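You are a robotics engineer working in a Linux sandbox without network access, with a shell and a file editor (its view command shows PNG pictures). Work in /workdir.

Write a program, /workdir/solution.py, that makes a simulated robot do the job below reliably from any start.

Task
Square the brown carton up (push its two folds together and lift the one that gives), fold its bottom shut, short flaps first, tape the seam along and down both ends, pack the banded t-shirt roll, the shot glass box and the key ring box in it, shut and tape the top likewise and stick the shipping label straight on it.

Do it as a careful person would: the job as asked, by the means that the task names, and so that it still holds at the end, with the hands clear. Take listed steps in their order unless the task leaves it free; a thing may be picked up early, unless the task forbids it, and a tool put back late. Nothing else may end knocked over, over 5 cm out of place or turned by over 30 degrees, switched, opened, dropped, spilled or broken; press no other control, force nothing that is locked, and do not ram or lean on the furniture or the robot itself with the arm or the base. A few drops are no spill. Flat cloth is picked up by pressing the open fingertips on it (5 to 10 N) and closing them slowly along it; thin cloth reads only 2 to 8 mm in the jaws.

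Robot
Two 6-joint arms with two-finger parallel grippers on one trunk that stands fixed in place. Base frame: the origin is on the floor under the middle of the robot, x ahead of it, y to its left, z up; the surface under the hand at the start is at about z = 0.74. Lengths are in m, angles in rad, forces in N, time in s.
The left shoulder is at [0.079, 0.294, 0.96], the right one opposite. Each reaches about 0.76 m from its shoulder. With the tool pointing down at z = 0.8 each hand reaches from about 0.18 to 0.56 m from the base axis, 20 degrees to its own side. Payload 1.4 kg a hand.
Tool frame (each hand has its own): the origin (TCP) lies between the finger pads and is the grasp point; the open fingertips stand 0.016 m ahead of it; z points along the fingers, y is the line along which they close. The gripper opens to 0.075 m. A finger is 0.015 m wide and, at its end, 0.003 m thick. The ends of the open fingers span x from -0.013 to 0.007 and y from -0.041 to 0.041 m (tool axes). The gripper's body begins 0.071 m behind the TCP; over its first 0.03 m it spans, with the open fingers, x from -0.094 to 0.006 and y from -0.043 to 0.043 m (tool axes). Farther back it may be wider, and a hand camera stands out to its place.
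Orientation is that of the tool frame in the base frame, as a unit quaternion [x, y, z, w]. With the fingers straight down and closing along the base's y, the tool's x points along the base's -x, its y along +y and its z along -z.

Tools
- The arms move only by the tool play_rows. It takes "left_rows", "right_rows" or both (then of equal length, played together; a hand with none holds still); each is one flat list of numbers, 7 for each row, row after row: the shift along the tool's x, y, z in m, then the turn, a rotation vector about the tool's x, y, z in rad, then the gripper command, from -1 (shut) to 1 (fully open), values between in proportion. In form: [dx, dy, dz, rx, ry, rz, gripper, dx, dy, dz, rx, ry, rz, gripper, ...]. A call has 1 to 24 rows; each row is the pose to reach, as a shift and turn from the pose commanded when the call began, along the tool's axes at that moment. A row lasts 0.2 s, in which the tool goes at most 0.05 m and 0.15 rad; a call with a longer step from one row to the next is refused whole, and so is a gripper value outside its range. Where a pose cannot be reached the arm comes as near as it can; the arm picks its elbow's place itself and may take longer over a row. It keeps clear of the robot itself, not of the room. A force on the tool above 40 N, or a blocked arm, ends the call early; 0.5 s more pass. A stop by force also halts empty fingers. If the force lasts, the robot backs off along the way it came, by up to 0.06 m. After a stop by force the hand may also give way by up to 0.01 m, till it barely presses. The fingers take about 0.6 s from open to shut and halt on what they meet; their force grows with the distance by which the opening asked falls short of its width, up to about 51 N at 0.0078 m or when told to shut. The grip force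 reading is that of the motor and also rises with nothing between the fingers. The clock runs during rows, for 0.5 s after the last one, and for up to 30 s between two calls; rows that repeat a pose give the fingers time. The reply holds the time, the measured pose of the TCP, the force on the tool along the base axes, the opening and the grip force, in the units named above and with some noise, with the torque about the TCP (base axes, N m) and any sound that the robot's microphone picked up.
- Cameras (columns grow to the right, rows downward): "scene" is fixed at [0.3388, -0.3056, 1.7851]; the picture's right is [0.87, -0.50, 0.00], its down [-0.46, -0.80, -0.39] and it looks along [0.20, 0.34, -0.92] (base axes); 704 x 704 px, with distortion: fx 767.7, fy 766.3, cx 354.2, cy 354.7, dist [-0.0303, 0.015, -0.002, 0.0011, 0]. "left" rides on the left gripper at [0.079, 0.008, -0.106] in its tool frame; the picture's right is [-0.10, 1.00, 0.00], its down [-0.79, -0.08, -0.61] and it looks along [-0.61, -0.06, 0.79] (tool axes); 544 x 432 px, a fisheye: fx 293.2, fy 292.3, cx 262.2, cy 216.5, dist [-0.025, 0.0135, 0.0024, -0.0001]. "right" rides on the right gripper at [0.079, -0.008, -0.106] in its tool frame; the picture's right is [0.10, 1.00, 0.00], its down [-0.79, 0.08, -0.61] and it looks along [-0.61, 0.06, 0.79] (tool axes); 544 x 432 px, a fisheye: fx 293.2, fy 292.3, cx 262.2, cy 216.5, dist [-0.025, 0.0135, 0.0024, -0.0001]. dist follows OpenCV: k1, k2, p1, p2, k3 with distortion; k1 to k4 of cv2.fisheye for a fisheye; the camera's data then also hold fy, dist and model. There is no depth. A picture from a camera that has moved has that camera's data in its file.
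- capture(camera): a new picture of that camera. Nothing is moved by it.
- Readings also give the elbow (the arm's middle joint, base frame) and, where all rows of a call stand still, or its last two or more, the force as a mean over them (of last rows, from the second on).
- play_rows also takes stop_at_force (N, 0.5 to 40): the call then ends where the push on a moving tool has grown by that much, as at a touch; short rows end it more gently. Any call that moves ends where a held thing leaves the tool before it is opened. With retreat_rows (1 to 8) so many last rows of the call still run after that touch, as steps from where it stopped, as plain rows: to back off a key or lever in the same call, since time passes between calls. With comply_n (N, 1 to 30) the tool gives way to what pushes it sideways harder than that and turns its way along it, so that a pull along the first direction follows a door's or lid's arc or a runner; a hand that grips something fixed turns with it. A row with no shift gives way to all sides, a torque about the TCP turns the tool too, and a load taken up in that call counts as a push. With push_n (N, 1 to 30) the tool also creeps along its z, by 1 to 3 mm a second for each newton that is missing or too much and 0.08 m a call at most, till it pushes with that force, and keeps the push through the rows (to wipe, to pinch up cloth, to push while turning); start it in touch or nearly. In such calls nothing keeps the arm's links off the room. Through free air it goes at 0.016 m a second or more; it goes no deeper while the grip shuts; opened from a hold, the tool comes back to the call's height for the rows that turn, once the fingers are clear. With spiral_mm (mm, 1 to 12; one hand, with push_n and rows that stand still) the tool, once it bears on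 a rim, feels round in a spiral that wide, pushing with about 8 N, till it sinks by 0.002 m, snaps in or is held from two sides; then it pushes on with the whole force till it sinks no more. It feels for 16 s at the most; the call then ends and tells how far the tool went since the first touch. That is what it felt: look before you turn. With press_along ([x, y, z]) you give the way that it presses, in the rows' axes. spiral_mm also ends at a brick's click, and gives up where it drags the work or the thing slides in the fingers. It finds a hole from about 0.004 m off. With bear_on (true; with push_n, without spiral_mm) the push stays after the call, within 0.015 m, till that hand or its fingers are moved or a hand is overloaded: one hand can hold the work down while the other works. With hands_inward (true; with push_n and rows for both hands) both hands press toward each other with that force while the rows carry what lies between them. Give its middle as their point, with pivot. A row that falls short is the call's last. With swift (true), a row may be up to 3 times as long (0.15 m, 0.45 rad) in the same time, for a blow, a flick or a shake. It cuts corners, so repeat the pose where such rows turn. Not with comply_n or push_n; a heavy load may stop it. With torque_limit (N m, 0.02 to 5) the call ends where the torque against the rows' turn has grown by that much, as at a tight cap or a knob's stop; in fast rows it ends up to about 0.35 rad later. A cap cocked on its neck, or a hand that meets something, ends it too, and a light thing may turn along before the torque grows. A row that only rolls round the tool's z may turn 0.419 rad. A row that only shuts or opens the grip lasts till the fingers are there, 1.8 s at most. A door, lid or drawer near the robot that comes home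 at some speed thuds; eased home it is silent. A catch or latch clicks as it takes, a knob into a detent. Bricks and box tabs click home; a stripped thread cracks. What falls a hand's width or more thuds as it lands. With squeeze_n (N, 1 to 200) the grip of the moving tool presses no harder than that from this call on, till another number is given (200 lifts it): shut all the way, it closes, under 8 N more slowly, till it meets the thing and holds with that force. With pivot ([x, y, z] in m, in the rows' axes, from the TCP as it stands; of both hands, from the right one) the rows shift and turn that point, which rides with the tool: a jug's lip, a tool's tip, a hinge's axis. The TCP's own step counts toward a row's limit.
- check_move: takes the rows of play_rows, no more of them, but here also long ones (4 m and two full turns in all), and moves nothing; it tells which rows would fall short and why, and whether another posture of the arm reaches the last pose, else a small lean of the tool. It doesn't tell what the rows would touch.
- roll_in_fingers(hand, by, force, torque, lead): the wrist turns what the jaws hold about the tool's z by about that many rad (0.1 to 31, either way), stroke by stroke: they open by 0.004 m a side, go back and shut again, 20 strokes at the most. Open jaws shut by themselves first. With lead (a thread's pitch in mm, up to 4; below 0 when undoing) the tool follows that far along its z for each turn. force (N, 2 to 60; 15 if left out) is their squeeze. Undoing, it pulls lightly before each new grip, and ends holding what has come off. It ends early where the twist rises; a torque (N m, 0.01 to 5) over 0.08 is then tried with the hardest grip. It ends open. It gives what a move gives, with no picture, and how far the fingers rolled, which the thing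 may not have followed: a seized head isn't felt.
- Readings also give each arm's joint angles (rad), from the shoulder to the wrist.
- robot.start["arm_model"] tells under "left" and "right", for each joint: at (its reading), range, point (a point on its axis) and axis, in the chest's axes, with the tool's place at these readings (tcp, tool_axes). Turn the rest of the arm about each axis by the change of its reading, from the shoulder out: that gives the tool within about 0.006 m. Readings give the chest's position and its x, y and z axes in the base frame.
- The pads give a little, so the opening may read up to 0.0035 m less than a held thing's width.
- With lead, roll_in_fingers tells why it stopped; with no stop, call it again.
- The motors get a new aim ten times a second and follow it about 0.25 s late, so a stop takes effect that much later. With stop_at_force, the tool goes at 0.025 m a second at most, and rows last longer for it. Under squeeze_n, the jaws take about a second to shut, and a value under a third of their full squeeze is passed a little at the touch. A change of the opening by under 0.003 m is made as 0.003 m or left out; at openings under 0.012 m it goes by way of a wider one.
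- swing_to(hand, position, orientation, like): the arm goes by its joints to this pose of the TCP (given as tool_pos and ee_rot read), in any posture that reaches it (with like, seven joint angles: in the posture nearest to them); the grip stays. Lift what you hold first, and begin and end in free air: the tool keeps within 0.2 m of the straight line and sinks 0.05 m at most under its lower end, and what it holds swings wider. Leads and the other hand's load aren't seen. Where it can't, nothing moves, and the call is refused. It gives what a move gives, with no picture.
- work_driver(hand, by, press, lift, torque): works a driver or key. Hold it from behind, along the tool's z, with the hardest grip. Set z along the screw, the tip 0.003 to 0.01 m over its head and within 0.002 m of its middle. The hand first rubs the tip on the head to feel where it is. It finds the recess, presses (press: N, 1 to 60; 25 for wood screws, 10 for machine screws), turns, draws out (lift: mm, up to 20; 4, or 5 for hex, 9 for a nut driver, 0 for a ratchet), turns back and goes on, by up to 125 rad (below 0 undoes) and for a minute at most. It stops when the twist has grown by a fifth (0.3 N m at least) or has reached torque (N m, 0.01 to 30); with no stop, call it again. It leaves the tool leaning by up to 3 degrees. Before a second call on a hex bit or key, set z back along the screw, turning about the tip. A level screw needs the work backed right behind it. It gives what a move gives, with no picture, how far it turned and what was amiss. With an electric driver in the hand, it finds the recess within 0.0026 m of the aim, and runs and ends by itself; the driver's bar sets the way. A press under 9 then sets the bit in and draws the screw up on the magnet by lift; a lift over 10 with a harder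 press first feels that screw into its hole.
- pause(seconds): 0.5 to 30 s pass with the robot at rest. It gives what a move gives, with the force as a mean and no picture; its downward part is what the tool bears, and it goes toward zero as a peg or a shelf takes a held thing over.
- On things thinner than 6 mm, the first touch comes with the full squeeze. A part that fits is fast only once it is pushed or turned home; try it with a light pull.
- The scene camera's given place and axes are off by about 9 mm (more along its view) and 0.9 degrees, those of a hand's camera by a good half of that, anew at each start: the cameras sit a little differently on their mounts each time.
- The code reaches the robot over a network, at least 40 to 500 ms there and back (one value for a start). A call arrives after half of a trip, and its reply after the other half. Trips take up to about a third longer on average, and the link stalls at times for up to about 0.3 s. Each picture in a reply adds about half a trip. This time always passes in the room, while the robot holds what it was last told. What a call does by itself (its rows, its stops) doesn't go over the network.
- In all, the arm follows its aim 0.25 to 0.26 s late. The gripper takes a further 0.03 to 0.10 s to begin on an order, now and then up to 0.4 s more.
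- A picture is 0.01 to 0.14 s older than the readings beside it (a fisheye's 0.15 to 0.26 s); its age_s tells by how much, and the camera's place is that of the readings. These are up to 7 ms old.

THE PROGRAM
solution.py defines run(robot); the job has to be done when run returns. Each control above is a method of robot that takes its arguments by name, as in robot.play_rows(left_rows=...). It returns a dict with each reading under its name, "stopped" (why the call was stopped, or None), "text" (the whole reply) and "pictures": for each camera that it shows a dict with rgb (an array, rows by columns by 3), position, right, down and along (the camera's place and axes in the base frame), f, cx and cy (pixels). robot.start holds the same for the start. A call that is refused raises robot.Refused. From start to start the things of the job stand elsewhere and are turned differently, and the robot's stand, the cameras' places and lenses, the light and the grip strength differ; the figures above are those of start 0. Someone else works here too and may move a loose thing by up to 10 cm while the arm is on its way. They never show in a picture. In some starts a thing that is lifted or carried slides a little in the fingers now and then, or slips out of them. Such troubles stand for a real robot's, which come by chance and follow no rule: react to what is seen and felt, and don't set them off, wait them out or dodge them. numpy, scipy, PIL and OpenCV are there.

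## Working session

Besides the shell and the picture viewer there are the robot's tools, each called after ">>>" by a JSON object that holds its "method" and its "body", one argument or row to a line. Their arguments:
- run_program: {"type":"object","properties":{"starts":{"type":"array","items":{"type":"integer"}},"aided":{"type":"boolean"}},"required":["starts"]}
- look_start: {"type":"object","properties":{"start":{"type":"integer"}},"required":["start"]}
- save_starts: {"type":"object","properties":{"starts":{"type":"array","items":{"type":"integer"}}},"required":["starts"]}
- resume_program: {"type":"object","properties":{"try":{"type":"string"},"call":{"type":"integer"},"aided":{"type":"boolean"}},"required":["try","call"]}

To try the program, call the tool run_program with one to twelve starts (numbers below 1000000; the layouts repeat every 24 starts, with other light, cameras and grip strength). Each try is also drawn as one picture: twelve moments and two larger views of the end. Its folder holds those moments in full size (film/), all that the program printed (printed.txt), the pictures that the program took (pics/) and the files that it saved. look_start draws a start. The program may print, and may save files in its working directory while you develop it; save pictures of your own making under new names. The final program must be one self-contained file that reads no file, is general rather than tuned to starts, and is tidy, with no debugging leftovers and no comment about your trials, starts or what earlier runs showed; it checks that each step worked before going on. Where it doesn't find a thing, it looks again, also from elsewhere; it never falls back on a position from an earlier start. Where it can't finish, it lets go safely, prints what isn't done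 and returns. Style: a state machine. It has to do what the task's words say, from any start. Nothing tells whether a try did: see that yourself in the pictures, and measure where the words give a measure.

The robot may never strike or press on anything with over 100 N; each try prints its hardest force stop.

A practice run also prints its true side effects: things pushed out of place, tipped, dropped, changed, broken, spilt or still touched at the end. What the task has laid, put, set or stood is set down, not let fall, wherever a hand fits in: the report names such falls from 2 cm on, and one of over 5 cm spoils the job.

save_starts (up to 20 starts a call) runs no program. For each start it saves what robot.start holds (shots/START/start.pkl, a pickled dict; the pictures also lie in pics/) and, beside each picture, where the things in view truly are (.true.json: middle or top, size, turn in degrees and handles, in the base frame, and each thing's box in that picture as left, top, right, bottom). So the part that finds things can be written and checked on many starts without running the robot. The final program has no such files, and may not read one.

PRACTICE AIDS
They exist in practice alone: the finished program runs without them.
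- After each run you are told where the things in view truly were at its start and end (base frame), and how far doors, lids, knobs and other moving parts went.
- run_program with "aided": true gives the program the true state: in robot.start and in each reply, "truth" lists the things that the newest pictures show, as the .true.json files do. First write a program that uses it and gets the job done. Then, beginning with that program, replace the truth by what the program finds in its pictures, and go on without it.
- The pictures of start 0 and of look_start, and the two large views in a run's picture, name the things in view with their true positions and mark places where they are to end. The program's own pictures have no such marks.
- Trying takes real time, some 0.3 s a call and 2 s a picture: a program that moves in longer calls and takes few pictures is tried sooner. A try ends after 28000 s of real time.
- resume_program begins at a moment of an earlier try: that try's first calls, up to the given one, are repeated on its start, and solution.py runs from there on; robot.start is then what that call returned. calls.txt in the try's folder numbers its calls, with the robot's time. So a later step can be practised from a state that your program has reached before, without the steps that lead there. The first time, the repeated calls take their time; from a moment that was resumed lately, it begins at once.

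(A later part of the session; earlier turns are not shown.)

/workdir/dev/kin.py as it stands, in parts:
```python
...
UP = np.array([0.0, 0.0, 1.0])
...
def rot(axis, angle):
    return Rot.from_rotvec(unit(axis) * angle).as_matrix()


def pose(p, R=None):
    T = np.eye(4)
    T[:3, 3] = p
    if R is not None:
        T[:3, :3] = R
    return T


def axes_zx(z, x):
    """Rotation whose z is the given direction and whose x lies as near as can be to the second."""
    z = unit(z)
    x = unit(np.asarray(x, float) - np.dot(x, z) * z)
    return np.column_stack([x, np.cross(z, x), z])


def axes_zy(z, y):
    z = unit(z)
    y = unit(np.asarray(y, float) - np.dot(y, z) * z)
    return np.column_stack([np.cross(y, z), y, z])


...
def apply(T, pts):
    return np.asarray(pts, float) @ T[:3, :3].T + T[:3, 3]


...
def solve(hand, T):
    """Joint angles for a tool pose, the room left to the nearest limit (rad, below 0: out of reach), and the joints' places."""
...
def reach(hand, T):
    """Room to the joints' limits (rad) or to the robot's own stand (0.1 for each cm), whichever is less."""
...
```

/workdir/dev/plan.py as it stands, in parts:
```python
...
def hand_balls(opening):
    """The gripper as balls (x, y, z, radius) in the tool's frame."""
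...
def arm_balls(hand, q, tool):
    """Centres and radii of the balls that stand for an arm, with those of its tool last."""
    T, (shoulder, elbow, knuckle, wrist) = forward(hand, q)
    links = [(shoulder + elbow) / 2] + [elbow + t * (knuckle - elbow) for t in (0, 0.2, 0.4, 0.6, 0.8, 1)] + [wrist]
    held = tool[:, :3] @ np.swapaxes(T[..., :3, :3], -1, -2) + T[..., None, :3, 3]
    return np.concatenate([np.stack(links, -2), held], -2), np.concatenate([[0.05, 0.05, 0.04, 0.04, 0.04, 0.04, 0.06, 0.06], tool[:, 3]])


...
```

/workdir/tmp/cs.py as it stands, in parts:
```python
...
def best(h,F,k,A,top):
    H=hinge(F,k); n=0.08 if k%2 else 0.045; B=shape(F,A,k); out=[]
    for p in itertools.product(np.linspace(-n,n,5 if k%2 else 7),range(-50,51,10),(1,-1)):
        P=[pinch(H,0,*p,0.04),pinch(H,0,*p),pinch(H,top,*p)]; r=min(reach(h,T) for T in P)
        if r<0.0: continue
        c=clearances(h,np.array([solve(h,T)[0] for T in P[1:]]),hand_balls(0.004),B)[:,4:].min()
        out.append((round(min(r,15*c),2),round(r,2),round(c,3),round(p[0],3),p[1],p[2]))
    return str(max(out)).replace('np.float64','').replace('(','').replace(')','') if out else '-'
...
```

```bash
cd /workdir; for f in e9 e11 e14 e18 e26 e28 e29 e33 e34 e35; do echo "## $f"; cat dev/$f.py; done
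```

```text
## e9
def flat_pose(g, tag=""):
    """frame on the table: origin under the front/right crease's middle, x toward the top end, y toward the left fold"""
    t = tr(g, tag)["inside"]; a = np.radians(t["yaw"] + 90); R = rot(UP, a)
    return pose(np.array([t["top"][0], t["top"][1], 0.74]) + R @ [0.044, -0.105, 0], R)
def finger(p, R, gap):
    y = np.sign(-R[2, 1]) * gap / 2
    return pose(np.array(p) - R @ [0, y, 0.016], R)
def park(g, hand, t, spot, yaw):
    best = None
    for flip in (0, np.pi):
        for lean in (0, 0.3, -0.3, 0.6, -0.6):
            H = pose([0, 0, -0.002], rot(UP, flip) @ rot([0, 1, 0], lean) @ axes_zx([0, 0, -1], [-1, 0, 0]))
            A = pose([*t["centre"][:2], max(t["centre"][2], 0.763)], rot(UP, np.radians(t["yaw"]))) @ H
            for f2 in (0, np.pi):
                B = pose([*spot, A[2, 3] + 0.002], rot(UP, yaw + f2)) @ H
                r = min(0.4, *(solve(hand, moved(T, [0, 0, dz]))[1] for T in (A, B, blend(A, B, 0.5)) for dz in (0, 0.08))) - 0.2 * abs(lean) - 0.02 * gap(A, B)[1]
                if best is None or r > best[0]: best = (r, A, B)
    r, A, B = best; up = [0, 0, 0.08]
    g.go(**{hand: [moved(A, [0, 0, 0.14]), moved(A, up), A]}, jaws={hand: 0.075})
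    g.go(jaws={hand: 0}, hold=5, squeeze_n=15); log("held", g.opening(hand))
    g.go(**{hand: [moved(A, up), moved(B, up), B]}); g.go(jaws={hand: 0.075}, hold=3, squeeze_n=200); g.go(**{hand: moved(B, [0, 0, 0.14])})
def prepare(g):
    T = truth(g.last)
    park(g, "right", T["key ring box"], [0.25, -0.42], 0); park(g, "right", T["shot glass box"], [0.25, -0.34], 0); park(g, "left", T["banded t-shirt roll"], [0.27, 0.385], 0)
    C = flat_pose(g); D = pose([0.41, 0.01, 0.74])
    RL = axes_zx([0.1, -0.2, -1], [-1, 0, 0]); RR = axes_zx([0.1, 0.3, -1], [-1, 0, 0])
    def hands(C, h): return dict(left=C @ tip([0, 0.16, h], RL), right=C @ tip([0, -0.08, h], RR))
    g.go(**hands(C, 0.1), jaws={"left": 0, "right": 0}); g.go(**hands(C, 0.025)); g.go(**hands(C, 0.0), step=0.008); s1(g, "press")
    g.go(**hands(D, 0.0), step=0.01); s1(g, "drag")
    g.go(left=moved(g.at("left"), [0, 0, 0.004]), right=moved(g.at("right"), [0, 0, 0.004])); g.go(**hands(D, 0.08))
    C = flat_pose(g); log(C[:3, 3]); ck(g, "std", C)
    return C
def run(robot):
    g = dev_rig(robot)
    C = g.obj if RESUME else prepare(g)
    W = 0.05
    RL = axes_zx([0.42, 0, -1], [0, 1, 0]); RR = axes_zx([0.0, 1.4, -1], [-1, 0, 0])
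    L = C @ tip([-0.125 - 0.015, 0.125, 0.0], RL); R = C @ finger([-0.01, -0.15 - 0.02, 0.002], RR, W)
    g.go(left=[moved(L, [0, 0, 0.06]), moved(L, [0, 0, 0.02])], right=[moved(R, [0, 0, 0.08]), moved(R, [0, 0, 0.02])], jaws={"right": W})
    g.go(left=moved(L, [0, 0, -0.010]), right=R, step=0.01); s1(g, "table")
    L[2, 3] = g.at("left")[2, 3] + 0.006
    g.go(left=moved(L, [0, 0, 0.004])); s1(g, "hover"); g.go(left=moved(L, [0.023, 0, 0]), step=0.005); s1(g, "slid")
    g.go(left=moved(L, [0.023, 0, -0.03]), step=0.005); s1(g, "pin")
    C = flat_pose(g)
    def arc(a, r, z=0.0):
        a = np.radians(a)
        return C @ finger([-0.01, -r * np.cos(a) - 0.002 * np.sin(a), 0.001 + z + r * np.sin(a)], RR, W)
    g.go(right=arc(0, 0.138), step=0.005); s1(g, "under"); ck(g, "a", C)
    g.go(right=[arc(a, 0.138 - 0.0004 * a) for a in range(2, 21, 2)]); s1(g); tr(g, "20")
    g.go(right=[arc(a, 0.13) for a in range(22, 66, 3)]); s1(g); tr(g, "65")
    g.go(right=[arc(a, 0.13) for a in range(60, 19, -5)]); s1(g); C = flat_pose(g, "20"); ck(g, "b", C)
    RF = axes_zx([0, -0.55, -1], [0, -1, 0.])
    F = C @ tip([0, 0.21 + 0.025, 0.01], RF)
    g.go(left=[moved(g.at("left"), [-0.01, 0, 0.03]), moved(g.at("left"), [-0.04, 0.04, 0.08])]); log("fold", solve("left", F)[:2])
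    C = flat_pose(g, "free")
    F = C @ tip([0, 0.21 + 0.025, 0.01], axes_zx([0, -0.5, -1], [-1, 0, 0.]))
    g.go(left=[moved(F, [-0.1, 0.03, 0.1]), moved(F, [0, 0.02, 0.06]), moved(F, [0, 0, -0.008])]); g.go(left=moved(F, [0, -0.022, -0.008]), step=0.01); s1(g, "stop"); ck(g, "c", C)
    g.go(right=[arc(a, 0.125) for a in range(25, 116, 5)]); s1(g); tr(g, "115"); ck(g, "d", C)
    g.go(left=[moved(F, [0, 0.04, 0.02]), moved(F, [-0.1, 0.12, 0.12])]); tr(g, "left off")
    g.go(right=[arc(a, 0.125, -0.01) for a in range(120, 161, 5)]); s1(g); tr(g, "160")
    g.go(right=[arc(a, 0.13) for a in range(155, 59, -5)]); s1(g); tr(g, "back")
## e11
def finger(p, R, gap):
    y = np.sign(-R[2, 1]) * gap / 2
    return pose(np.array(p) - R @ [0, y, 0.016], R)
def clamp(F, p, out, gam=33):
    """both hands at the short walls of frame F (y to the left wall), pitch p"""
    p, gam = np.radians(p), np.radians(gam); d = np.array([np.cos(p), 0, -np.sin(p)]); r = {}
    for h in HANDS:
        n = np.array([0, -SIDE[h], 0]); R = axes_zx(n * np.cos(gam) + d * np.sin(gam), d)
        r[h] = F @ pose(-n * (0.1085 + out) - R @ [0.007, 0, 0.016], R)
    return r
def both(seq): return {h: [s[h] for s in seq] for h in HANDS}
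def level(K):
    return pose(K[:3, 3], rot(UP, np.arctan2(K[1, 0], K[0, 0]) - np.pi / 2))
def run(robot):
    g = dev_rig(robot); C = g.obj
    W = 0.05; RR = axes_zx([0.0, 1.4, -1], [-1, 0, 0])
    def arc(a, r, z=0.0):
        a = np.radians(a)
        return C @ finger([0.0, -r * np.cos(a) - 0.002 * np.sin(a), 0.001 + z + r * np.sin(a)], RR, W)
    g.go(right=[arc(a, 0.128) for a in range(25, 144, 4)], hold=5); s1(g); tr(g, "135")
    g.go(right=[arc(a, 0.132) for a in range(135, 44, -5)]); tr(g, "   back")
    g.go(left=[moved(g.at("left"), [-0.01, 0, 0.02]), moved(g.at("left"), [-0.04, 0.1, 0.1])]); K = kp(g, "free"); ck(g, "sq", K)
    F = level(K); p0 = 28
    pre = clamp(moved(F, [0, 0, 0.05]), p0, 0.08)
    g.go(left=moved(g.at("left"), [0.03, 0.1, 0.03]), jaws={"left": 0.075, "right": 0.075})
    g.go(**both([pre, clamp(F, p0, 0.03)])); g.go(**clamp(F, p0, -0.02), step=0.01); s1(g, "clamped"); kp(g)
    E = pose([0.35, 0.03, 0.865]); seq = []
    for t in np.linspace(0, 1, 9):
        M = blend(F, E, t); M[2, 3] = max(M[2, 3] + 0.012, 0.905 - 0.06 * max(0, 1 - 4 * t) ** 2 - 0.02 * max(0, 4 * t - 3) ** 2); seq.append(clamp(M, p0 + 90 * t, -0.02))
    g.go(**both(seq[:5]), turn=0.08); s1(g, "mid"); kp(g); g.go(**both(seq[5:]), turn=0.08); s1(g, "end"); kp(g)
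    g.go(**clamp(moved(E, [0, 0, -0.005]), p0 + 90, -0.02), step=0.01); s1(g, "down"); kp(g)
    g.go(**clamp(E, p0 + 90, 0.03), step=0.012); K = kp(g, "stands"); ck(g, "up", K)
## e14
def clamp(F, p, out, gam=29):
    """both hands at the short walls of frame F (y to the left wall), pitch p"""
    p, gam = np.radians(p), np.radians(gam); d = np.array([np.cos(p), 0, -np.sin(p)]); r = {}
    for h in HANDS:
        n = np.array([0, -SIDE[h], 0]); R = axes_zx(n * np.cos(gam) + d * np.sin(gam), d)
        r[h] = F @ pose(-n * (0.1085 + out) - R @ [-0.013, 0, 0.016], R)
    return r
def both(seq): return {h: [s[h] for s in seq] for h in HANDS}
def level(K):
    return pose(K[:3, 3], rot(UP, np.arctan2(K[1, 0], K[0, 0]) - np.pi / 2))
def flip(g, F, E, p0=32, P=-0.03, top=0.91):
    g.go(**clamp(F, p0, 0.025)); s1(g, "pre")
    g.go(**clamp(moved(F, [-0.008, 0, 0]), p0, P), step=0.01); s1(g, "clamped"); kp(g)
    seq = []
    for t in np.linspace(0, 1, 9):
        M = blend(F, E, t); M[2, 3] = max(M[2, 3] + 0.03, top - 0.05 * max(0, 1 - 4 * t) ** 2 - 0.02 * max(0, 4 * t - 3) ** 2); seq.append(clamp(M, p0 + 90 * t, P))
    g.go(**both(seq[:5]), turn=0.08); s1(g, "mid"); kp(g); g.go(**both(seq[5:]), turn=0.08); s1(g, "end"); kp(g)
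    g.go(**clamp(moved(E, [0, 0, -0.003]), p0 + 90, P), step=0.01); s1(g, "down"); kp(g)
    g.go(**clamp(E, p0 + 90, 0.03), step=0.012); return kp(g, "stands")
def run(robot):
    g = dev_rig(robot); K = g.obj
    F = level(K); D = pose([0.48, 0.02, 0.818])
    g.go(left=moved(g.at("left"), [0.03, 0.1, 0.03]), jaws={"left": 0.075, "right": 0.075})
    g.go(**both([clamp(moved(F, [0, 0, 0.06]), 45, 0.05, 42), clamp(F, 35, 0.025, 40)])); s1(g, "pre")
    g.go(**clamp(F, 35, -0.015, 40), step=0.01); g.go(**clamp(D, 35, -0.015, 36), step=0.02); g.go(**clamp(D, 35, 0.025, 36), step=0.02)
    K = kp(g, "centred"); ck(g, "mid", K)
    K = flip(g, level(K), pose([0.32, 0.02, 0.865])); ck(g, "up", K)
## e18
def level(K):
    return pose(K[:3, 3], rot(UP, np.arctan2(K[1, 0], K[0, 0]) - np.pi / 2))
def both(seq): return {h: [s[h] for s in seq] for h in HANDS}
GRIP = pose([-0.044, 0.0, 0], rot(UP, np.radians(-35)) @ axes_zx([1, 0, 0], [0, 1, 0]))
def hold(H, p): return H @ pose([0, 0, 0], rot([0, 1, 0], np.radians(p))) @ GRIP
def stand(g, K, E):
    H = level(K) @ pose([-0.051, 0, 0.0767])
    g.go(left=[hold(moved(H, [-0.07, 0.03, 0.05]), 40), hold(moved(H, [-0.06, 0, 0]), 17)], jaws={"left": 0.075}); s1(g, "pre")
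    g.go(left=hold(H, 17), step=0.015)
    g.go(jaws={"left": 0}, hold=4); log(g.opening("left")); kp(g, "shut")
    T = E @ pose([0.0767, 0, 0.051])
    g.go(left=hold(moved(H, [0, 0, 0.07]), 20)); kp(g, "lift")
    g.go(left=[hold(moved(blend(H, T, 0.6), [-0.03, 0, 0.09]), 60), hold(moved(T, [0, 0, 0.035]), 96)], turn=0.09); s1(g, "hang"); kp(g)
    g.go(left=hold(moved(T, [0, 0, 0.002]), 96), step=0.012); s1(g, "down"); kp(g)
    g.go(jaws={"left": 0.04}, hold=3); g.go(left=moved(g.cmd["left"], [-0.0, 0.03, 0.065])); return kp(g, "stands")
def push(F, half, hz, a, r, lean=25):
    """fingertips on both flaps of a pair (hinges at y=+-half) folded by a degrees"""
    a = np.radians(a); o = {}
    for h in HANDS:
        s = SIDE[h]; R = axes_zx([0, -s * np.sin(np.radians(lean)), -np.cos(np.radians(lean))], [0, s, 0])
        o[h] = F @ tip([0, s * (half - r * np.sin(a) + 0.01 * np.cos(a)), hz + r * np.cos(a) + 0.004 * np.sin(a)], R)
    return o
def run(robot):
    g = dev_rig(robot); K = kp(g)
    g.go(**{h: [moved(g.cmd[h], [-0.02, 0, 0]), moved(g.cmd[h], [-0.02, SIDE[h] * 0.08, 0.05])] for h in HANDS})
    g.go(right=pose([0.3, -0.3, 0.95], axes_zx([0, 0, -1], [-1, 0, 0])), left=hold(pose([0.35, 0.2, 0.97]), 50)); K = kp(g)
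    K = stand(g, K, pose([0.35, 0.03, 0.865])); ck(g, "up", K)
    F = level(K); P = lambda a, r=0.055: push(F, 0.107, 0.047, a, r, 35)
    pre = {h: moved(T, [0, SIDE[h] * 0.02, 0.06]) for h, T in P(-10).items()}
    g.go(**both([pre, P(-25)]), jaws={"left": 0, "right": 0}); s1(g, "pre")
    for a0, a1 in ((-20, 45), (50, 90), (95, 135)):
        g.go(**both([P(a) for a in range(a0, a1 + 1, 5)])); s1(g, a1); kp(g)
    g.go(**both([P(a) for a in range(130, 39, -10)])); kp(g, "off"); ck(g, "short", K)
## e26
def hinge(F, k):
    """k: 0 +x end, 1 +y side, 2 -x end, 3 -y side. y inward, z up"""
    o = heading(90 * k); return F @ pose(o * (0.0767 if k % 2 else 0.1067) + [0, 0, 0.051 if k % 2 else 0.047], axes_zy(UP, -o))
def plate(H, k, a): 
    n = 0.105 if k % 2 else 0.074
    return box(H @ pose([0, 0, 0], rot([1, 0, 0], -rad(a))), [-n, -0.002, 0], [n, 0.002, 0.074])
def shape(F, A, skip=None):
    return [carton_box(F, 0.05)] + [plate(hinge(F, k), k, A[k]) for k in range(4) if k != skip]
def pinch(H, a, s, lean, flip, back=0.0):
    R = axes_zy([np.sin(rad(lean)), 0, -np.cos(rad(lean))], [0, flip, 0])
    return H @ pose([0, 0, 0], rot([1, 0, 0], -rad(a))) @ pose([s, 0, 0.062], R) @ pose([0, 0, -back])
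def crease(g, h, F, k, A, top, S=None):
    H = hinge(F, k); H2 = H if S is None else hinge(S, k); n = 0.08 if k % 2 else 0.03
    p = choose(h, lambda *p: [pinch(H, 0, *p, 0.045), pinch(H, 0, *p), pinch(H2, 0, *p), pinch(H2, top - 5, *p)],
               itertools.product(np.linspace(-n, n, 5), range(-50, 51, 10), (1, -1)), shape(F if S is None else S, A, k), 0.004, first=2)
    must(g.travel(h, pinch(H, 0, *p, 0.045), shape(F, A), 0.05, 0.015)); must(g.go(**{h: pinch(H, 0, *p)}, step=0.02)); g.go(jaws={h: 0}, hold=4); log(g.opening(h))
    if S is not None: must(g.go(**{h: [up(pinch(hinge(blend(F, S, t), k), 0, *p), 0.004) for t in (0.25, 0.5, 0.75, 1)]}, turn=0.08, step=0.02))
    must(g.go(**{h: [pinch(H2, a, *p) for a in np.linspace(0, top, 9)[1:]]}, hold=2)); s1(g, "bent"); kp(g, "   ", want=S)
    g.go(**{h: [pinch(H2, a, *p) for a in np.linspace(top, 0.5 * top, 4)[1:]]}); g.go(jaws={h: 0.04}, hold=2); g.go(**{h: pinch(H2, 0.5 * top, *p, 0.05)})
    A[k] = 0.5 * top; return seam(kp(g, "creased %d" % k), np.degrees(np.arctan2(*(F if S is None else S)[1::-1, 0])))
def square(g, F, S):
    def P(F, yaw, z=0): return {h: F @ pose([SIDE[h] * 0.1067, 0, 0.109 + z], rot(UP, rad(yaw)) @ axes_zx([0, 0, -1], [0, 1, 0])) for h in HANDS}
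    for h in HANDS: must(g.travel(h, P(F, 0, 0.03)[h], [carton_box(F)], 0.05, 0.015))
    g.go(**P(F, 0), step=0.02); g.go(jaws={h: 0 for h in HANDS}, hold=4); kp(g, "both")
    g.go(**P(S, -8, 0.003), step=0.02, hold=3); s1(g); kp(g, "over", want=S); g.go(**P(S, 0), jaws={h: 0.04 for h in HANDS}, hold=3); g.go(**P(S, 0, 0.03))
    return seam(kp(g, "square"), 90)
def tuck(g, F, A):
    def P(u, z, w, tilt=10):
        o = {}
        for h in HANDS:
            e = SIDE[h]; R = rot([1, 0, 0], -rad(4 * (e > 0))) @ axes_zx([-e * np.sin(rad(tilt)), 0, -np.cos(rad(tilt))], [0, 1, 0])
            o[h] = F @ pose(np.array([e * (0.105 - u), 0.04, 0.047 + z]) - R @ [0, w / 2 * np.sign(-e * R[0, 1]), 0.016], R)
        return o
    for h in HANDS: must(g.travel(h, P(0.005, 0.07, 0.07, 20)[h], shape(F, A), 0.07, 0.012))
    for ks in (((0.025, 0.06, 0.07, 20), (0.045, 0.052, 0.07, 15), (0.06, 0.03, 0.07)), ((0.06, 0.0, 0.07), (0.056, -0.03, 0.07))):
        must(g.go(**both([P(*k) for k in ks]), step=0.008)); s1(g, "sweep"); kp(g, "   ")
    g.go(**P(0.024, -0.032, 0.03), jaws={h: 0.03 for h in HANDS}, step=0.006)
    g.go(**P(0.008, -0.032, 0.012), step=0.006); g.go(jaws={h: 0.008 for h in HANDS}, hold=5); s1(g, "pinch"); log([g.opening(h) for h in HANDS]); kp(g)
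    g.go(**P(0.035, -0.02, 0.05), jaws={h: 0.05 for h in HANDS}, step=0.008); g.go(**P(0.03, 0.04, 0.05), step=0.02)
    A[0] = A[2] = 88; return seam(kp(g, "tucked"), 90)
def long_push(g, F, A):
    def push(h, a, r=0.058):
        s = SIDE[h]; a = rad(a)
        R = axes_zx([0.3 if s > 0 else 0.5, -s * 0.9, -1], [0, s, 0] if s > 0 else heading(235))
        return F @ tip([0, s * (0.0767 - r * np.sin(a) + 0.01 * np.cos(a)), 0.051 + r * np.cos(a) + 0.004 * np.sin(a)], R)
    Q = lambda a: {h: push(h, a) for h in HANDS}
    for h in HANDS: must(g.travel(h, moved(Q(5)[h], F[:3, 1] * SIDE[h] * 0.01), shape(F, A), 0.0, 0.015))
    for a0, a1 in ((10, 60), (65, 90), (95, 110)):
        must(g.go(**both([Q(a) for a in range(a0, a1 + 1, 5)]))); s1(g, a1); K = kp(g)
    g.go(**both([Q(a) for a in range(100, 19, -10)])); A[1] = A[3] = 50; return seam(kp(g, "off"), 25)
def run(robot):
    g = dev_rig(robot); F = seam(g.obj, 90); A = [0, 0, 0, 0]
    F = crease(g, "left", F, 0, A, 50, pose([0.36, 0.0, 0.866], rot(UP, rad(74))))
    F = crease(g, "left", F, 2, A, 50)
    ck(g, "creased", F); need(g, "left bottom flap", 18); need(g, "right bottom flap", 18)
    F = tuck(g, F, A); ck(g, "short", F); need(g, "left bottom flap", 80); need(g, "right bottom flap", 80)
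    must(g.travel("left", rest("left"), shape(F, A), None, 0.015))
    F = crease(g, "right", F, 3, A, 50, pose([0.40, 0.0, 0.866], rot(UP, rad(25)))); ck(g, "turned", F)
    F = crease(g, "right", F, 1, A, 48); ck(g, "creased2", F)
    must(g.travel("right", rest("right"), shape(F, A), None, 0.015))
    F = long_push(g, F, A); ck(g, "long", F)
## e28
def gb(G): return [box(G, [-0.06, -0.012, -0.03], [0.06, 0.012, 0.02]), box(G, [0.07, -0.045, -0.03], [0.25, 0.08, 0.03])]
ROLL = [box(pose([0.27, 0.389, 0.76]), [-0.075, -0.03, -0.02], [0.075, 0.03, 0.02])]
G2 = pose([0.42, 0.25, 0.769], rot(UP, rad(70))); HB = HGf(0, 1, 0.04)
def shut_long(g, F, A, s0=0.045, off=50, p=52):
    def spot(h, a, s, r=0.058):
        e = SIDE[h]; a = rad(a)
        return np.array([s, e * (0.0767 - r * np.sin(a) + 0.01 * np.cos(a)), 0.051 + r * np.cos(a) + 0.004 * np.sin(a)])
    RL = axes_zx([0.4, -0.9, -1], [0, 1, 0]); across = heading(off + 90)
    def Q(a, w=0.0):
        pr = spot("right", a, s0 + 0.025) + across * w / 2
        return dict(left=F @ tip(spot("left", a, -0.03), RL), right=holdpose(F, pr[0], off, p, pr[2], pr[1]))
    for h in HANDS: must(g.travel(h, moved(Q(A[1] - 15)[h], F[:3, 1] * SIDE[h] * 0.01), shape(F, A), 0.0, 0.015))
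    for a0, a1 in ((40, 70), (75, 95), (100, 115)):
        must(g.go(**both([Q(a) for a in range(a0, a1 + 1, 5)]))); s1(g, a1); K = kp(g)
    ws = np.linspace(0, 0.065, 8)[1:]
    g.rows({"right": [Q(115, w)["right"] for w in ws]}, {"right": ws / 0.0375 - 1}); s1(g, "spread"); kp(g); g.picture("right"); g.picture("left")
    g.go(right=up(Q(115, 0.065)["right"], -0.012)); g.go(left=[Q(a)["left"] for a in range(100, 39, -10)]); s1(g, "left off")
    return seam(kp(g, "held"), 25)
def run(robot):
    g = dev_rig(robot); F = g.obj; A = [95, 45, 95, 45]; B = shape(F, A)
    G = pose([0.637, 0.318, 0.769], rot(UP, rad(6)))
    HA = HGf(40, -1, 0.03)
    must(g.travel("left", G @ HA @ pose([0, 0, -0.06]), B + gb(G) + ROLL, 0.06)); must(g.go(left=G @ HA, step=0.02)); s1(g, "at gun"); g.picture("left"); g.go(jaws={"left": 0}, hold=5); log(g.opening("left"))
    must(g.go(left=up(G @ HA, 0.06), step=0.02)); st(g, "up"); kp(g)
    must(g.go(left=[up(G2 @ HA, 0.06), up(G2 @ HA, 0.005)], step=0.02, turn=0.08)); st(g, "gun down"); g.go(jaws={"left": 0.06}, hold=3); g.go(left=up(G2 @ HA, 0.07))
    must(g.travel("left", rest("left"), B + gb(G2) + ROLL)); kp(g); ck(g, "gun", F)
    F = shut_long(g, F, A); S = up(F, 0.053); ck(g, "held", F)
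    must(g.travel("left", up(G2 @ HB, 0.06), [carton_box(F, 0.06)] + gb(G2) + ROLL, 0.06)); kp(g)
    must(g.go(left=G2 @ HB, step=0.02)); g.go(jaws={"left": 0}, hold=5); log(g.opening("left")); s1(g, "held"); g.picture("left")
    g.load["left"] = gunload(HB); must(g.go(left=up(G2 @ HB, 0.08), step=0.02)); st(g, "lifted"); g.picture("left"); kp(g)
    must(g.travel("left", gunpose(S, -0.16, -0.04, 90) @ HB, [carton_box(F, 0.055)] + ROLL, None, 0.02)); st(g, "pre"); g.picture("left"); g.picture("right"); kp(g); ck(g, "pre", F)
## e29
def shut_long(g, F, A, s0=0.04, off=50, p=55, w=0.07):
    def spot(h, a, s, r=0.06):
        e = SIDE[h]; a = rad(a)
        return np.array([s, e * (0.0767 - r * np.sin(a) + 0.004 * np.cos(a)), 0.051 + r * np.cos(a) + 0.002 * np.sin(a)])
    RL = axes_zx([0.4, -0.9, -1], [0, 1, 0]); across = heading(off + 90)
    def L(a): return F @ tip(spot("left", a, -0.055), RL)
    def R(a):
        pr = spot("right", a, s0 + 0.027, 0.056) + across * w / 2
        return holdpose(F, pr[0], off, p, pr[2], pr[1])
    def f(h, a, n): return F[:3, :3] @ [0, -SIDE[h] * np.cos(rad(a)) * 0.6, -1] * n
    must(g.travel("left", moved(L(A[1] - 15), F[:3, 1] * 0.01), shape(F, A), 0.0, 0.015))
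    must(g.travel("right", up(R(A[3] - 10), 0.04), shape(F, A), w, 0.015))
    seq = ((40, 0), (50, 1), (60, 2), (70, 3.5), (80, 5), (90, 7))
    must(g.go(left=[L(k[0]) for k in seq], push=dict(left=[f("left", *k) for k in seq]), step=0.008)); s1(g, "left"); F = seam(kp(g), 25)
    must(g.go(right=[R(k[0]) for k in seq], push=dict(right=[f("right", *k) for k in seq]), step=0.008)); s1(g, "right"); kp(g)
    g.picture("right")
    g.go(push=dict(left=[0, 0, 0], right=[0, 0, -14])); g.go(left=up(L(85), 0.05)); s1(g, "left off")
    return seam(kp(g, "held"), 25)
def run(robot):
    try: go(robot)
    except Abort: pass
def go(robot):
    g = dev_rig(robot); F = g.obj; A = [95, 45, 95, 45]; B = shape(F, A)
    F = shut_long(g, F, A); S = up(F, 0.053); ck(g, "held", F); need(g, "front bottom flap", 75)
    must(g.travel("left", up(G2 @ HB, 0.06), [carton_box(F, 0.06)] + gb(G2) + ROLL, 0.06)); kp(g)
    must(g.go(left=G2 @ HB, step=0.02)); g.go(jaws={"left": 0}, hold=5); log(g.opening("left")); s1(g, "held")
    carry_gun(g, HB); must(g.go(left=up(G2 @ HB, 0.08), step=0.02)); st(g, "lifted"); kp(g); ck(g, "lifted", F)
    must(g.travel("left", gunpose(S, -0.15, -0.04, 90) @ HB, [carton_box(F, 0.055)] + ROLL, None, 0.02)); st(g, "pre"); g.picture("left"); g.picture("right"); kp(g); ck(g, "pre", F)
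## e33
def run(robot):
    try: go(robot)
    except Abort: pass
def go(robot):
    g = dev_rig(robot); F = g.obj; S = up(F, 0.053); X = S[:3, 0]
    P = lambda s, z, a: gunpose(S, s, z, a, 0.011 + 0.004 * (a - 45) / 45) @ HB
    def now(): return apply(inv(S) @ g.at("left") @ inv(HB), ROLLER)
    def rep(t): log(t, "roller", roller(g, S), g.force("left"))
    def look(t=""): kp(g, t); log("     ", gun_truth(g, S))
    def arc(s0, z0, end, ts): return [(s0 + end * 0.0125 * np.cos(rad(t)), z0 + 0.0125 * np.sin(rad(t)), -end * np.cos(rad(t)) * X - np.sin(rad(t)) * UP) for t in ts]
    must(g.go(left=P(-0.135, -0.065, 94), step=0.01))
    must(g.go(left=P(-0.11, -0.065, 94), push=dict(left=X * 4), step=0.005, hold=2)); rep("touch")
    sw = now()[0]; zt = 0.0
    must(g.go(left=P(sw, -0.03, 94), push=dict(left=X * 4 + UP * 1.5), step=0.006)); rep("wall"); sw = now()[0]
    e = arc(sw + 0.0125, zt - 0.0125, -1, (0, 22, 45, 68, 90))
    must(g.go(left=[P(s, z, 94) for s, z, n in e] + [P(sw + 0.03, zt, 96)], push=dict(left=[n * 3 + np.cross(n, S[:3, 1]) * 1.5 for s, z, n in e] + [-UP * 4]), step=0.005)); rep("edge"); look()
    zt = now()[2]; must(g.go(left=P(sw + 0.05, zt, 98), step=0.008)); rep("top")
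    must(g.go(push=dict(right=[0, 0, 0]))); must(g.go(right=up(g.cmd["right"], 0.03), step=0.01))
    H = holdpose(S, -0.03, 75, 35, 0.0, -0.056)
    must(g.travel("right", up(H, 0.02), [carton_box(F, 0.055)], 0.0, 0.012)); must(g.go(right=H, push=dict(right=-8 * UP), step=0.01)); s1(g, "hold"); look(); ck(g, "hold", (F, sw, zt))
    must(g.go(left=[P(0.0, zt, 90), P(0.09, zt + 0.008, 45)], step=0.01, turn=0.06)); rep("45"); look(); zt = now()[2]
    e = arc(0.113, zt - 0.0125, 1, (90, 68, 45, 22, 0))
    must(g.go(left=[P(s, z, 43) for s, z, n in e] + [P(0.1255, zt - 0.03, 43)], push=dict(left=[n * 3 for s, z, n in e] + [-X * 3.5]), step=0.005)); rep("edge"); se = now()[0]
    must(g.go(left=P(se, zt - 0.07, 43), push=dict(left=-X * 3.5 - UP * 2), step=0.006)); rep("down"); look(); ck(g, "down", (F, se, zt)); z = now()[2]
    for a in (50, 57, 64, 71, 78):
        must(g.go(left=P(se, z, a), push=dict(left=-X * 3.5))); rep("   a %d" % a)
        if "snap" in g.last["text"]: break
    look(); must(g.go(left=P(se + 0.04, z, a), push=dict(left=[0, 0, 0]), step=0.01)); rep("off"); must(g.go(left=P(se + 0.04, 0.05, a))); look()
    must(g.go(push=dict(right=[0, 0, 0]))); must(g.go(right=up(g.cmd["right"], 0.04), step=0.01))
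    must(g.travel("left", up(G2 @ HB, 0.06), [carton_box(F, 0.055)] + ROLL, None, 0.02)); must(g.travel("right", rest("right"), [carton_box(F, 0.055)], 0.075)); look(); g.picture("right"); ck(g, "taped", F)
## e34
def run(robot):
    try: go(robot)
    except Abort: pass
def go(robot):
    g = dev_rig(robot); F, sw, zt = g.obj; S = up(F, 0.053); X = S[:3, 0]
    P = lambda s, z, a: gunpose(S, s, z, a, 0.011 + 0.004 * (a - 45) / 45) @ HB
    def now(): return apply(inv(S) @ g.at("left") @ inv(HB), ROLLER)
    def rep(t): log(t, "roller", roller(g, S), g.force("left"))
    def look(t=""): kp(g, t); log("     ", gun_truth(g, S))
    must(g.go(push=dict(right=[0, 0, 0]))); must(g.go(right=up(g.cmd["right"], 0.03), step=0.01))
    must(g.go(left=[P(0.0, zt, 90), P(0.06, zt + 0.006, 50)], push=dict(left=-UP * 5.5), step=0.01, turn=0.06)); rep("50")
    H = holdpose(S, -0.055, 45, 55, 0.0, -0.01)
    must(g.travel("right", up(H, 0.025), [carton_box(F, 0.055)], 0.07, 0.012)); must(g.go(right=H, push=dict(right=-14 * UP), step=0.01)); s1(g, "hold")
    must(g.go(left=P(0.095, zt + 0.008, 42), step=0.01, turn=0.06)); rep("45"); zt = now()[2]; ck(g, "near", (F, sw, zt))
    for s in np.arange(0.10, 0.17, 0.005):
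        must(g.go(left=P(s, zt, 42))); rep("   s %.3f" % s)
        if now()[2] < zt - 0.005: break
    se = now()[0]; look()
    must(g.go(left=P(se, zt - 0.025, 42), push=dict(left=-X * 5), step=0.005)); rep("round"); se = now()[0]
    must(g.go(left=P(se, zt - 0.012, 42), step=0.005)); rep("back up")
    must(g.go(left=P(se, zt - 0.045, 42), push=dict(left=-X * 5 - UP * 1.5), step=0.006)); rep("down")
    must(g.go(left=P(se, zt - 0.075, 42), step=0.006)); rep("down"); look(); ck(g, "down", (F, se, zt)); z = now()[2]
    for a in (50, 57, 64, 71, 78):
        must(g.go(left=P(se, z, a), push=dict(left=-X * 4 - UP * 1))); rep("   a %d" % a)
        if "snap" in g.last["text"]: break
    look(); must(g.go(left=P(se + 0.04, z, a), push=dict(left=[0, 0, 0]), step=0.01)); rep("off"); must(g.go(left=P(se + 0.04, 0.05, a))); look()
    must(g.go(push=dict(right=[0, 0, 0]))); must(g.go(right=up(g.cmd["right"], 0.04), step=0.01))
    must(g.travel("left", up(G2 @ HB, 0.05), [carton_box(F, 0.055)] + ROLL, None, 0.02)); must(g.travel("right", rest("right"), [carton_box(F, 0.055)], 0.075)); look(); g.picture("right")
    must(g.go(left=up(G2 @ HB, 0.002), step=0.015)); g.carry("left"); g.go(left=G2 @ HB); g.go(jaws={"left": 0.075}, hold=3); g.go(left=up(G2 @ HB, 0.07)); F = seam(kp(g), 25); log(truth(g.seen).get("red tape gun")); ck(g, "taped", F)
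    must(g.travel("left", viewpoint(g, "left", apply(F, [0.11, 0, 0.03]), X + 0.5 * UP, [carton_box(F, 0.055)] + gb(G2)), [carton_box(F, 0.055)] + gb(G2))); g.picture("left")
## e35
def run(robot):
    try: go(robot)
    except Abort: pass
def closed_box(F, top=0.125, bottom=0.055): return box(F, [-0.109, -0.079, -bottom], [0.109, 0.079, top])
def roll_over(g, F, things, N=7):
    d = 0.02; Y = F[:3, 1]; A0 = F @ pose([0, 0, -d]); high = 0.905 - A0[2, 3]; low = 0.815 - A0[2, 3]
    def frames(sg):
        return [A0, up(A0, high * 0.6)] + [up(A0, high) @ pose([0, 0, 0], rot([0, 1, 0], sg * rad(t))) for t in range(15, 166, 15)] + [up(A0, z) @ pose([0, 0, 0], rot([0, 1, 0], sg * np.pi)) for z in (low + 0.05, low)]
    def driver(A, sg, out=0.0):
        R = axes_zx([0, -1, 0], [sg, 0, 0]); return A @ pose(np.array([0, 0.0785 + out, 0]) - R @ [-0.003, 0, 0.016], R)
    def pivot(A, off, p, roll, out=0.0):
        R = axes_zx(heading(off) * np.cos(rad(p)) - UP * np.sin(rad(p)), -UP) @ rot(UP, rad(roll))
        return pose(A[:3, 3], F[:3, :3]) @ pose(np.array([0, -0.0785 - out, 0]) - R @ [-0.003, 0, 0.016], R)
    for sg in (1, -1):
        P = [driver(A, sg) for A in frames(sg)]; q = np.array([solve("left", T)[0] for T in P])
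        log(sg, np.round([reach("left", T) for T in P], 2), np.round(clearances("left", q, hand_balls(0.055), things).min(0), 3))
    sg, = choose("left", lambda sg: [driver(A0, sg, 0.03)] + [driver(A, sg) for A in frames(sg)], [(1,), (-1,)], things, 0.055)
    wall = [box(F, [-0.15, -0.07, -0.2], [0.15, 0.07, 0.2]), box(np.eye(4), [0, -1, 0.6], [1, 1, 0.74])]
    p = choose("right", lambda *p: [pivot(A, *p, 0.01) for A in frames(sg)[::7]], itertools.product((60, 70, 80), (15, 25, 35), (-90, -45, 0, 45, 90)), things + wall, 0.0)
    B = things + [closed_box(F, 0.055, 0.13)]
    must(g.travel("left", driver(A0, sg, 0.03), B, 0.055, 0.02)); must(g.travel("right", pivot(A0, *p, 0.03), B, 0.0, 0.02)); kp(g, "pre")
    must(g.go(left=driver(A0, sg), right=pivot(A0, *p), step=0.01)); must(g.go(push=dict(left=-Y * N, right=Y * N), hold=2)); s1(g, "clamped"); kp(g)
    fr = frames(sg)
    for part in (fr[1:5], fr[5:8], fr[8:14], fr[14:]):
        must(g.go(left=[driver(A, sg) for A in part], right=[pivot(A, *p) for A in part], step=0.015, turn=0.1)); s1(g, "roll"); kp(g)
    must(g.go(push=dict(left=[0, 0, 0], right=[0, 0, 0]))); must(g.go(left=driver(fr[-1], sg, 0.03), right=pivot(fr[-1], *p, 0.03), step=0.015))
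    return seam(kp(g, "upright", want=pose([*F[:2, 3], 0.795], F[:3, :3])), 25)
def go(robot):
    g = dev_rig(robot); F = g.obj
    F = roll_over(g, F, gb(G2) + ROLL); ck(g, "upright", F)
```

View /workdir/start0/pics/000_scene.png

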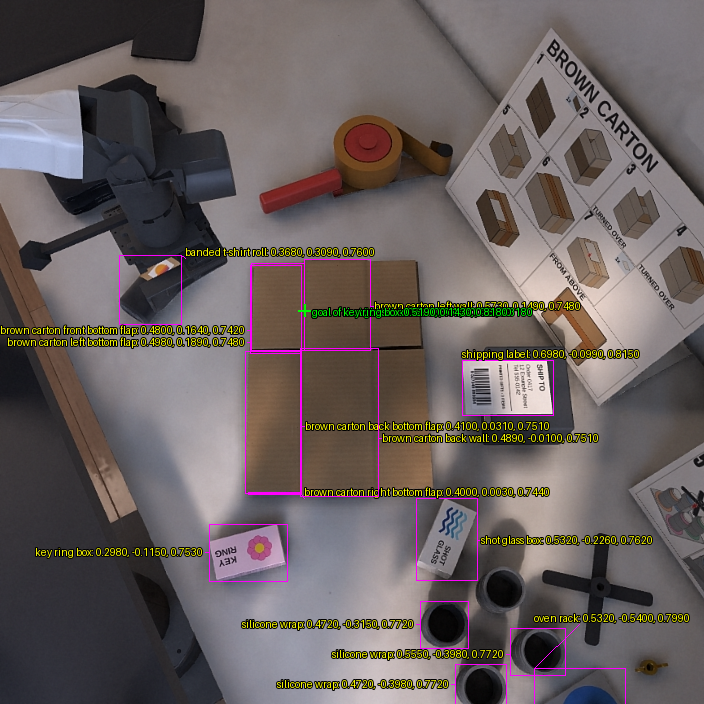

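```bash
cd /workdir; cat > tmp/roll.py <<'E'
import itertools,sys
exec(open('dev/kin.py').read()); exec(open('dev/plan.py').read())
rad=np.radians
def driver(A,phi,gam,flip=1):
    # A: frame of the axis; contact on +y wall. y of tool at angle phi in wall plane, tilt gam
    R=rot([0,1,0],rad(phi))@axes_zy([0,-np.cos(rad(gam)),-np.sin(rad(gam))],[flip,0,0])
    return A@pose(np.array([0,0.0785,0])-R@[-0.003,0,0.016],R)
gams=np.arange(-40,41,5)
tool=hand_balls(0.06)
def table(x,y,psi,zh,sg,flip,phi0):
    zs=[0.846,0.90]+[zh]*11+[0.89,0.815]; th=[0,0]+list(range(15,166,15))+[180,180]
    M=[];Q=[]
    for z,t in zip(zs,th):
        A=pose([x,y,z],rot(UP,rad(psi))); row=[];qq=[]
        for g in gams:
            T=driver(A,phi0+sg*t,g,flip); q=solve('left',T)[0]; r=reach('left',T)
            c=arm_balls('left',q,tool); low=(c[0][:,2]-c[1])[8:].min()-0.775
            row.append(min(r,10*low+0.1,0.35)); qq.append(q)
        M.append(row);Q.append(qq)
    M=np.array(M);Q=np.array(Q); best=M[0]-1e-4*abs(gams); bk=[]
    for k in range(1,len(M)):
        ok=(abs(gams[:,None]-gams[None])<=15)&(abs(Q[k][:,None]-Q[k-1][None]).max(-1)<0.9)
        c=np.where(ok,np.minimum(best[None],M[k][:,None])-1e-4*abs(gams[:,None]-gams[None]),-9); bk.append(c.argmax(1)); best=c.max(1)
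    i=best.argmax(); p=[i]
    for b in bk[::-1]: p.append(b[p[-1]])
    p=p[::-1]
    return best.max(),gams[p],M[np.arange(len(M)),p],Q[np.arange(len(M)),p]
if __name__=='__main__':
  res=[]
  for x,y,psi,zh,sg,flip,phi0 in itertools.product((0.41,0.45),(0.0,),(10,25),(0.94,1.0),(1,-1),(1,-1),(0,45,-45,90)):
    r=table(x,y,psi,zh,sg,flip,phi0); res.append((r[0],(x,y,psi,zh,sg,flip,phi0),r))
  res.sort(key=lambda t:-t[0]); np.set_printoptions(precision=2,suppress=True,linewidth=200)
  for r in res[:10]: print(round(r[0],2),r[1],r[2][1],r[2][2])
  print(res[0][2][3])
E
time python3 tmp/roll.py
```

```text
0.14 (0.45, 0.0, 10, 0.94, -1, -1, -45) [ 35  35  20   5   0  -5  -5 -10 -20 -35 -35 -35 -35 -35 -35] [0.15 0.15 0.23 0.24 0.23 0.15 0.17 0.17 0.3  0.35 0.35 0.35 0.35 0.35 0.2 ]
0.14 (0.45, 0.0, 10, 1.0, -1, -1, -45) [ 35  35  20   5   0  -5  -5 -10 -20 -35 -35 -35 -35 -35 -35] [0.15 0.15 0.23 0.29 0.23 0.15 0.17 0.17 0.3  0.35 0.35 0.35 0.35 0.35 0.2 ]
0.12 (0.41, 0.0, 10, 0.94, -1, -1, -45) [ 35  30  15   5  -5  -5 -10 -15 -30 -35 -35 -35 -35 -35 -35] [0.13 0.13 0.19 0.13 0.16 0.16 0.13 0.18 0.35 0.35 0.35 0.35 0.35 0.35 0.2 ]
0.12 (0.41, 0.0, 10, 1.0, -1, -1, -45) [ 35  30  15   0  -5  -5 -10 -15 -30 -35 -35 -35 -35 -35 -35] [0.13 0.13 0.19 0.23 0.16 0.16 0.13 0.18 0.35 0.35 0.35 0.35 0.35 0.35 0.2 ]
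0.06 (0.41, 0.0, 10, 0.94, 1, 1, -45) [ 40  25  10   5   5   5   5   5   5   5   5 -10 -25 -40 -40] [0.33 0.33 0.35 0.34 0.3  0.27 0.23 0.2  0.18 0.16 0.16 0.15 0.23 0.13 0.06]
0.06 (0.41, 0.0, 10, 1.0, 1, 1, -45) [ 25  15   0   0   0   0   0   0   0  -5 -20 -35 -40 -40 -40] [0.3  0.33 0.3  0.29 0.28 0.27 0.26 0.25 0.25 0.28 0.26 0.34 0.23 0.13 0.06]
0.06 (0.45, 0.0, 10, 0.94, 1, 1, -45) [ 30  15   5   5   0   0   0   0   0   0  -5 -20 -35 -40 -40] [0.35 0.35 0.35 0.32 0.26 0.26 0.25 0.24 0.24 0.23 0.18 0.28 0.25 0.15 0.06]
0.06 (0.45, 0.0, 10, 1.0, 1, 1, -45) [ 25  10   0   0   0   0   0   0  -5 -10 -25 -40 -40 -40 -40] [0.32 0.35 0.28 0.27 0.26 0.26 0.25 0.24 0.29 0.25 0.3  0.35 0.25 0.15 0.06]
-0.02 (0.45, 0.0, 10, 0.94, 1, 1, 0) [ 30  15   5   0   0   0   0  -5 -20 -35 -40 -40 -40 -40 -40] [ 0.35  0.35  0.25  0.25  0.24  0.24  0.23  0.18  0.28  0.25  0.15  0.07  0.01 -0.02 -0.02]
-0.02 (0.45, 0.0, 10, 1.0, 1, 1, 0) [ 30  15   0   0   0  -5 -10 -25 -40 -40 -40 -40 -40 -40 -40] [ 0.35  0.35  0.26  0.25  0.24  0.29  0.25  0.3   0.35  0.25  0.15  0.07  0.01 -0.02 -0.02]
[[ 0.2   0.61  2.5  -1.    0.91  1.91]
 [ 0.2   0.36  2.5  -0.75  0.91  1.91]
 [ 0.13  0.46  2.43 -1.03  0.63  1.83]
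 [ 0.1   0.68  2.25 -1.3   0.36  1.77]
 [ 0.09  0.71  2.17 -1.31  0.27  1.57]
 [ 0.09  0.66  2.1  -1.07  0.19  1.19]
 [ 0.1   0.58  2.12 -0.91  0.2   0.83]
 [ 0.11  0.49  2.   -0.26  0.2   0.15]
 [ 0.15  0.48  1.74  0.5   0.33 -0.57]
 [ 0.23  0.43  1.6   0.78  0.63 -0.86]
 [ 0.27  0.26  1.85  0.48  0.74 -0.88]
 [ 0.32  0.12  2.07  0.19  0.86 -0.92]
 [ 0.37  0.02  2.28 -0.1   0.99 -1.  ]
 [ 0.42  0.16  2.56 -0.68  1.1  -1.11]
 [ 0.42  0.52  2.6  -1.07  1.1  -1.11]]
real	0m10.766s
user	0m10.848s
sys	0m0.052s
```

```bash
cd /workdir; cat > tmp/roll2.py <<'E'
import itertools,sys
exec(open('dev/kin.py').read()); exec(open('dev/plan.py').read())
rad=np.radians; np.set_printoptions(precision=2,suppress=True,linewidth=200)
def driver(A,phi,gam,flip=1):
    R=rot([0,1,0],rad(phi))@axes_zy([0,-np.cos(rad(gam)),-np.sin(rad(gam))],[flip,0,0])
    return A@pose(np.array([0,0.0785,0])-R@[-0.003,0,0.016],R)
def pivot(A,gam,d,roll):
    z=np.array([np.sin(rad(gam))*np.cos(rad(d)),np.cos(rad(gam)),-np.sin(rad(gam))*np.sin(rad(d))])
    R=axes_zx(z,[-1,0,0])@rot(UP,rad(roll)); return A@pose(np.array([0,-0.0785,0])-R@[-0.003,0,0.016],R)
tool=hand_balls(0.06); tool0=hand_balls(0)
TH=np.array([0,0,45,90,135,180,180.])
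def knots(v):
    x=np.r_[0.41,v[0:6]]; y=np.r_[0,v[6:12]]; z=np.r_[0.846,v[12:17],0.815]; psi=np.r_[25,v[17:23]*200]; gam=np.clip(v[23:30]*200,-36,36)
    return np.column_stack([x,y,z,psi,TH,gam])
def cost(v,sg,flip,show=False):
    K=knots(v); K2=np.vstack([K,(K[1:]+K[:-1])/2]); phi0=v[30]*200; pv=(np.clip(v[31]*200,0,36),v[32]*200,v[33]*200); out=[];Q=[]
    for x,y,z,psi,t,g in K2:
        A=pose([x,y,z],rot(UP,rad(psi))); r=[]
        for h,T,tl in (('left',driver(A,phi0+sg*t,g,flip),tool),('right',pivot(A,*pv),tool0)):
            q=solve(h,T)[0]; c=arm_balls(h,q,tl); low=(c[0][:,2]-c[1]); r+=[reach(h,T),10*(low[8:22].min()-0.755),10*(low[22:].min()-0.785)]
            if h=='left': Q.append(q)
        C=apply(A@pose([0,0,0],rot([0,1,0],sg*rad(t))),[[a*.109,0,b] for a in(1,-1) for b in(-.106,.074)]); 
        r.append(10*(C[:,2].min()-0.76)+0.3 if 0<t<180 else 1); r.append(10*(0.50-C[:,0].max())+0.3 if C[:,2].min()<0.83 and 0<t<180 else 1)
        out.append(r)
    out=np.array(out); Q=np.array(Q)
    if show: print(K,phi0,pv); print(out.min(0)); print(Q[:7])
    return -min(out.min(),0.3)+0.3*np.maximum(0.3-out,0).mean()+0.02*(np.diff(Q[:7],axis=0)**2).sum()+0.5*(np.diff(K[:,:3],axis=0)**2).sum()+2e-5*(np.diff(K[:,3])**2).sum()+1e-6*(K[:,5]**2).sum()
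d=np.random.default_rng(0)
sg,flip=int(sys.argv[1]),int(sys.argv[2])
g0=[35,35,0,-5,-30,-35,-35] if sg<0 else [30,15,0,0,-10,-35,-35]
m=np.r_[[0.44]*6,[0]*6,0.92,0.96,0.97,0.95,0.89,np.array([18,10,10,10,10,10])/200,np.array(g0)/200,-45/200,30/200,45/200,0]
s=np.ones(34)*0.012; s[30:]=0.04
for it in range(70):
    X=m+s*d.normal(size=(50,34)); c=np.array([cost(x,sg,flip) for x in X]); e=X[np.argsort(c)[:10]]; s=0.8*s+0.2*np.sqrt(((e-m)**2).mean(0)); m=e.mean(0)
print(cost(m,sg,flip,True))
E
(python3 tmp/roll2.py -1 -1 > tmp/o1 & python3 tmp/roll2.py 1 1 > tmp/o2; wait); cat tmp/o1 tmp/o2
```

```text
[[  0.41   0.     0.85  25.     0.    36.  ]
 [  0.39  -0.02   0.91  21.78   0.    22.67]
 [  0.38  -0.06   0.98  21.68  45.     7.28]
 [  0.36  -0.07   0.95  22.9   90.    -2.2 ]
 [  0.36  -0.07   0.91  20.53 135.    -6.69]
 [  0.4   -0.04   0.87  15.7  180.   -22.11]
 [  0.42  -0.01   0.81  12.63 180.   -36.  ]] -51.383192222355504 (np.float64(36.0), np.float64(58.542230469781664), np.float64(6.207019305083807))
[-0.03  0.29  0.02  0.41  0.53  0.43  0.52  0.12]
[[ 0.47  0.65  2.86 -1.57  1.43  2.09]
 [ 0.4   0.42  2.83 -1.4   1.11  2.08]
 [ 0.42  0.25  2.72 -1.42  0.92  1.47]
 [ 0.48  0.21  2.72 -1.31  0.85  0.65]
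 [ 0.57  0.22  2.77 -1.28  0.95 -0.2 ]
 [ 0.6   0.39  2.79 -1.35  1.19 -1.03]
 [ 0.58  0.57  2.73 -1.35  1.34 -1.09]]
0.11495264002791375
[[  0.41   0.     0.85  25.     0.    29.48]
 [  0.4   -0.03   0.94  20.38   0.     9.13]
 [  0.38  -0.03   0.99  16.22  45.     3.08]
 [  0.37  -0.01   1.03  12.13  90.     3.39]
 [  0.39   0.02   0.98   3.14 135.   -14.56]
 [  0.37   0.04   0.89   6.05 180.   -18.7 ]
 [  0.36   0.04   0.81   5.25 180.   -36.  ]] -7.2456533372001255 (np.float64(35.58369834480674), np.float64(66.6502150926513), np.float64(5.863239218114395))
[0.19 0.32 0.16 0.51 0.54 0.45 0.93 0.19]
[[ 0.42  0.17  2.61 -0.6   1.02 -0.49]
 [ 0.37  0.05  2.66 -0.91  0.76 -0.3 ]
 [ 0.27  0.09  2.57 -1.01  0.52  0.59]
 [ 0.16  0.16  2.46 -1.03  0.31  1.42]
 [ 0.04  0.23  2.46 -0.63  0.33  1.75]
 [-0.    0.43  2.47 -0.16  0.35  1.87]
 [ 0.04  0.51  2.45 -0.12  0.66  1.78]]
-0.0824144508557841
```

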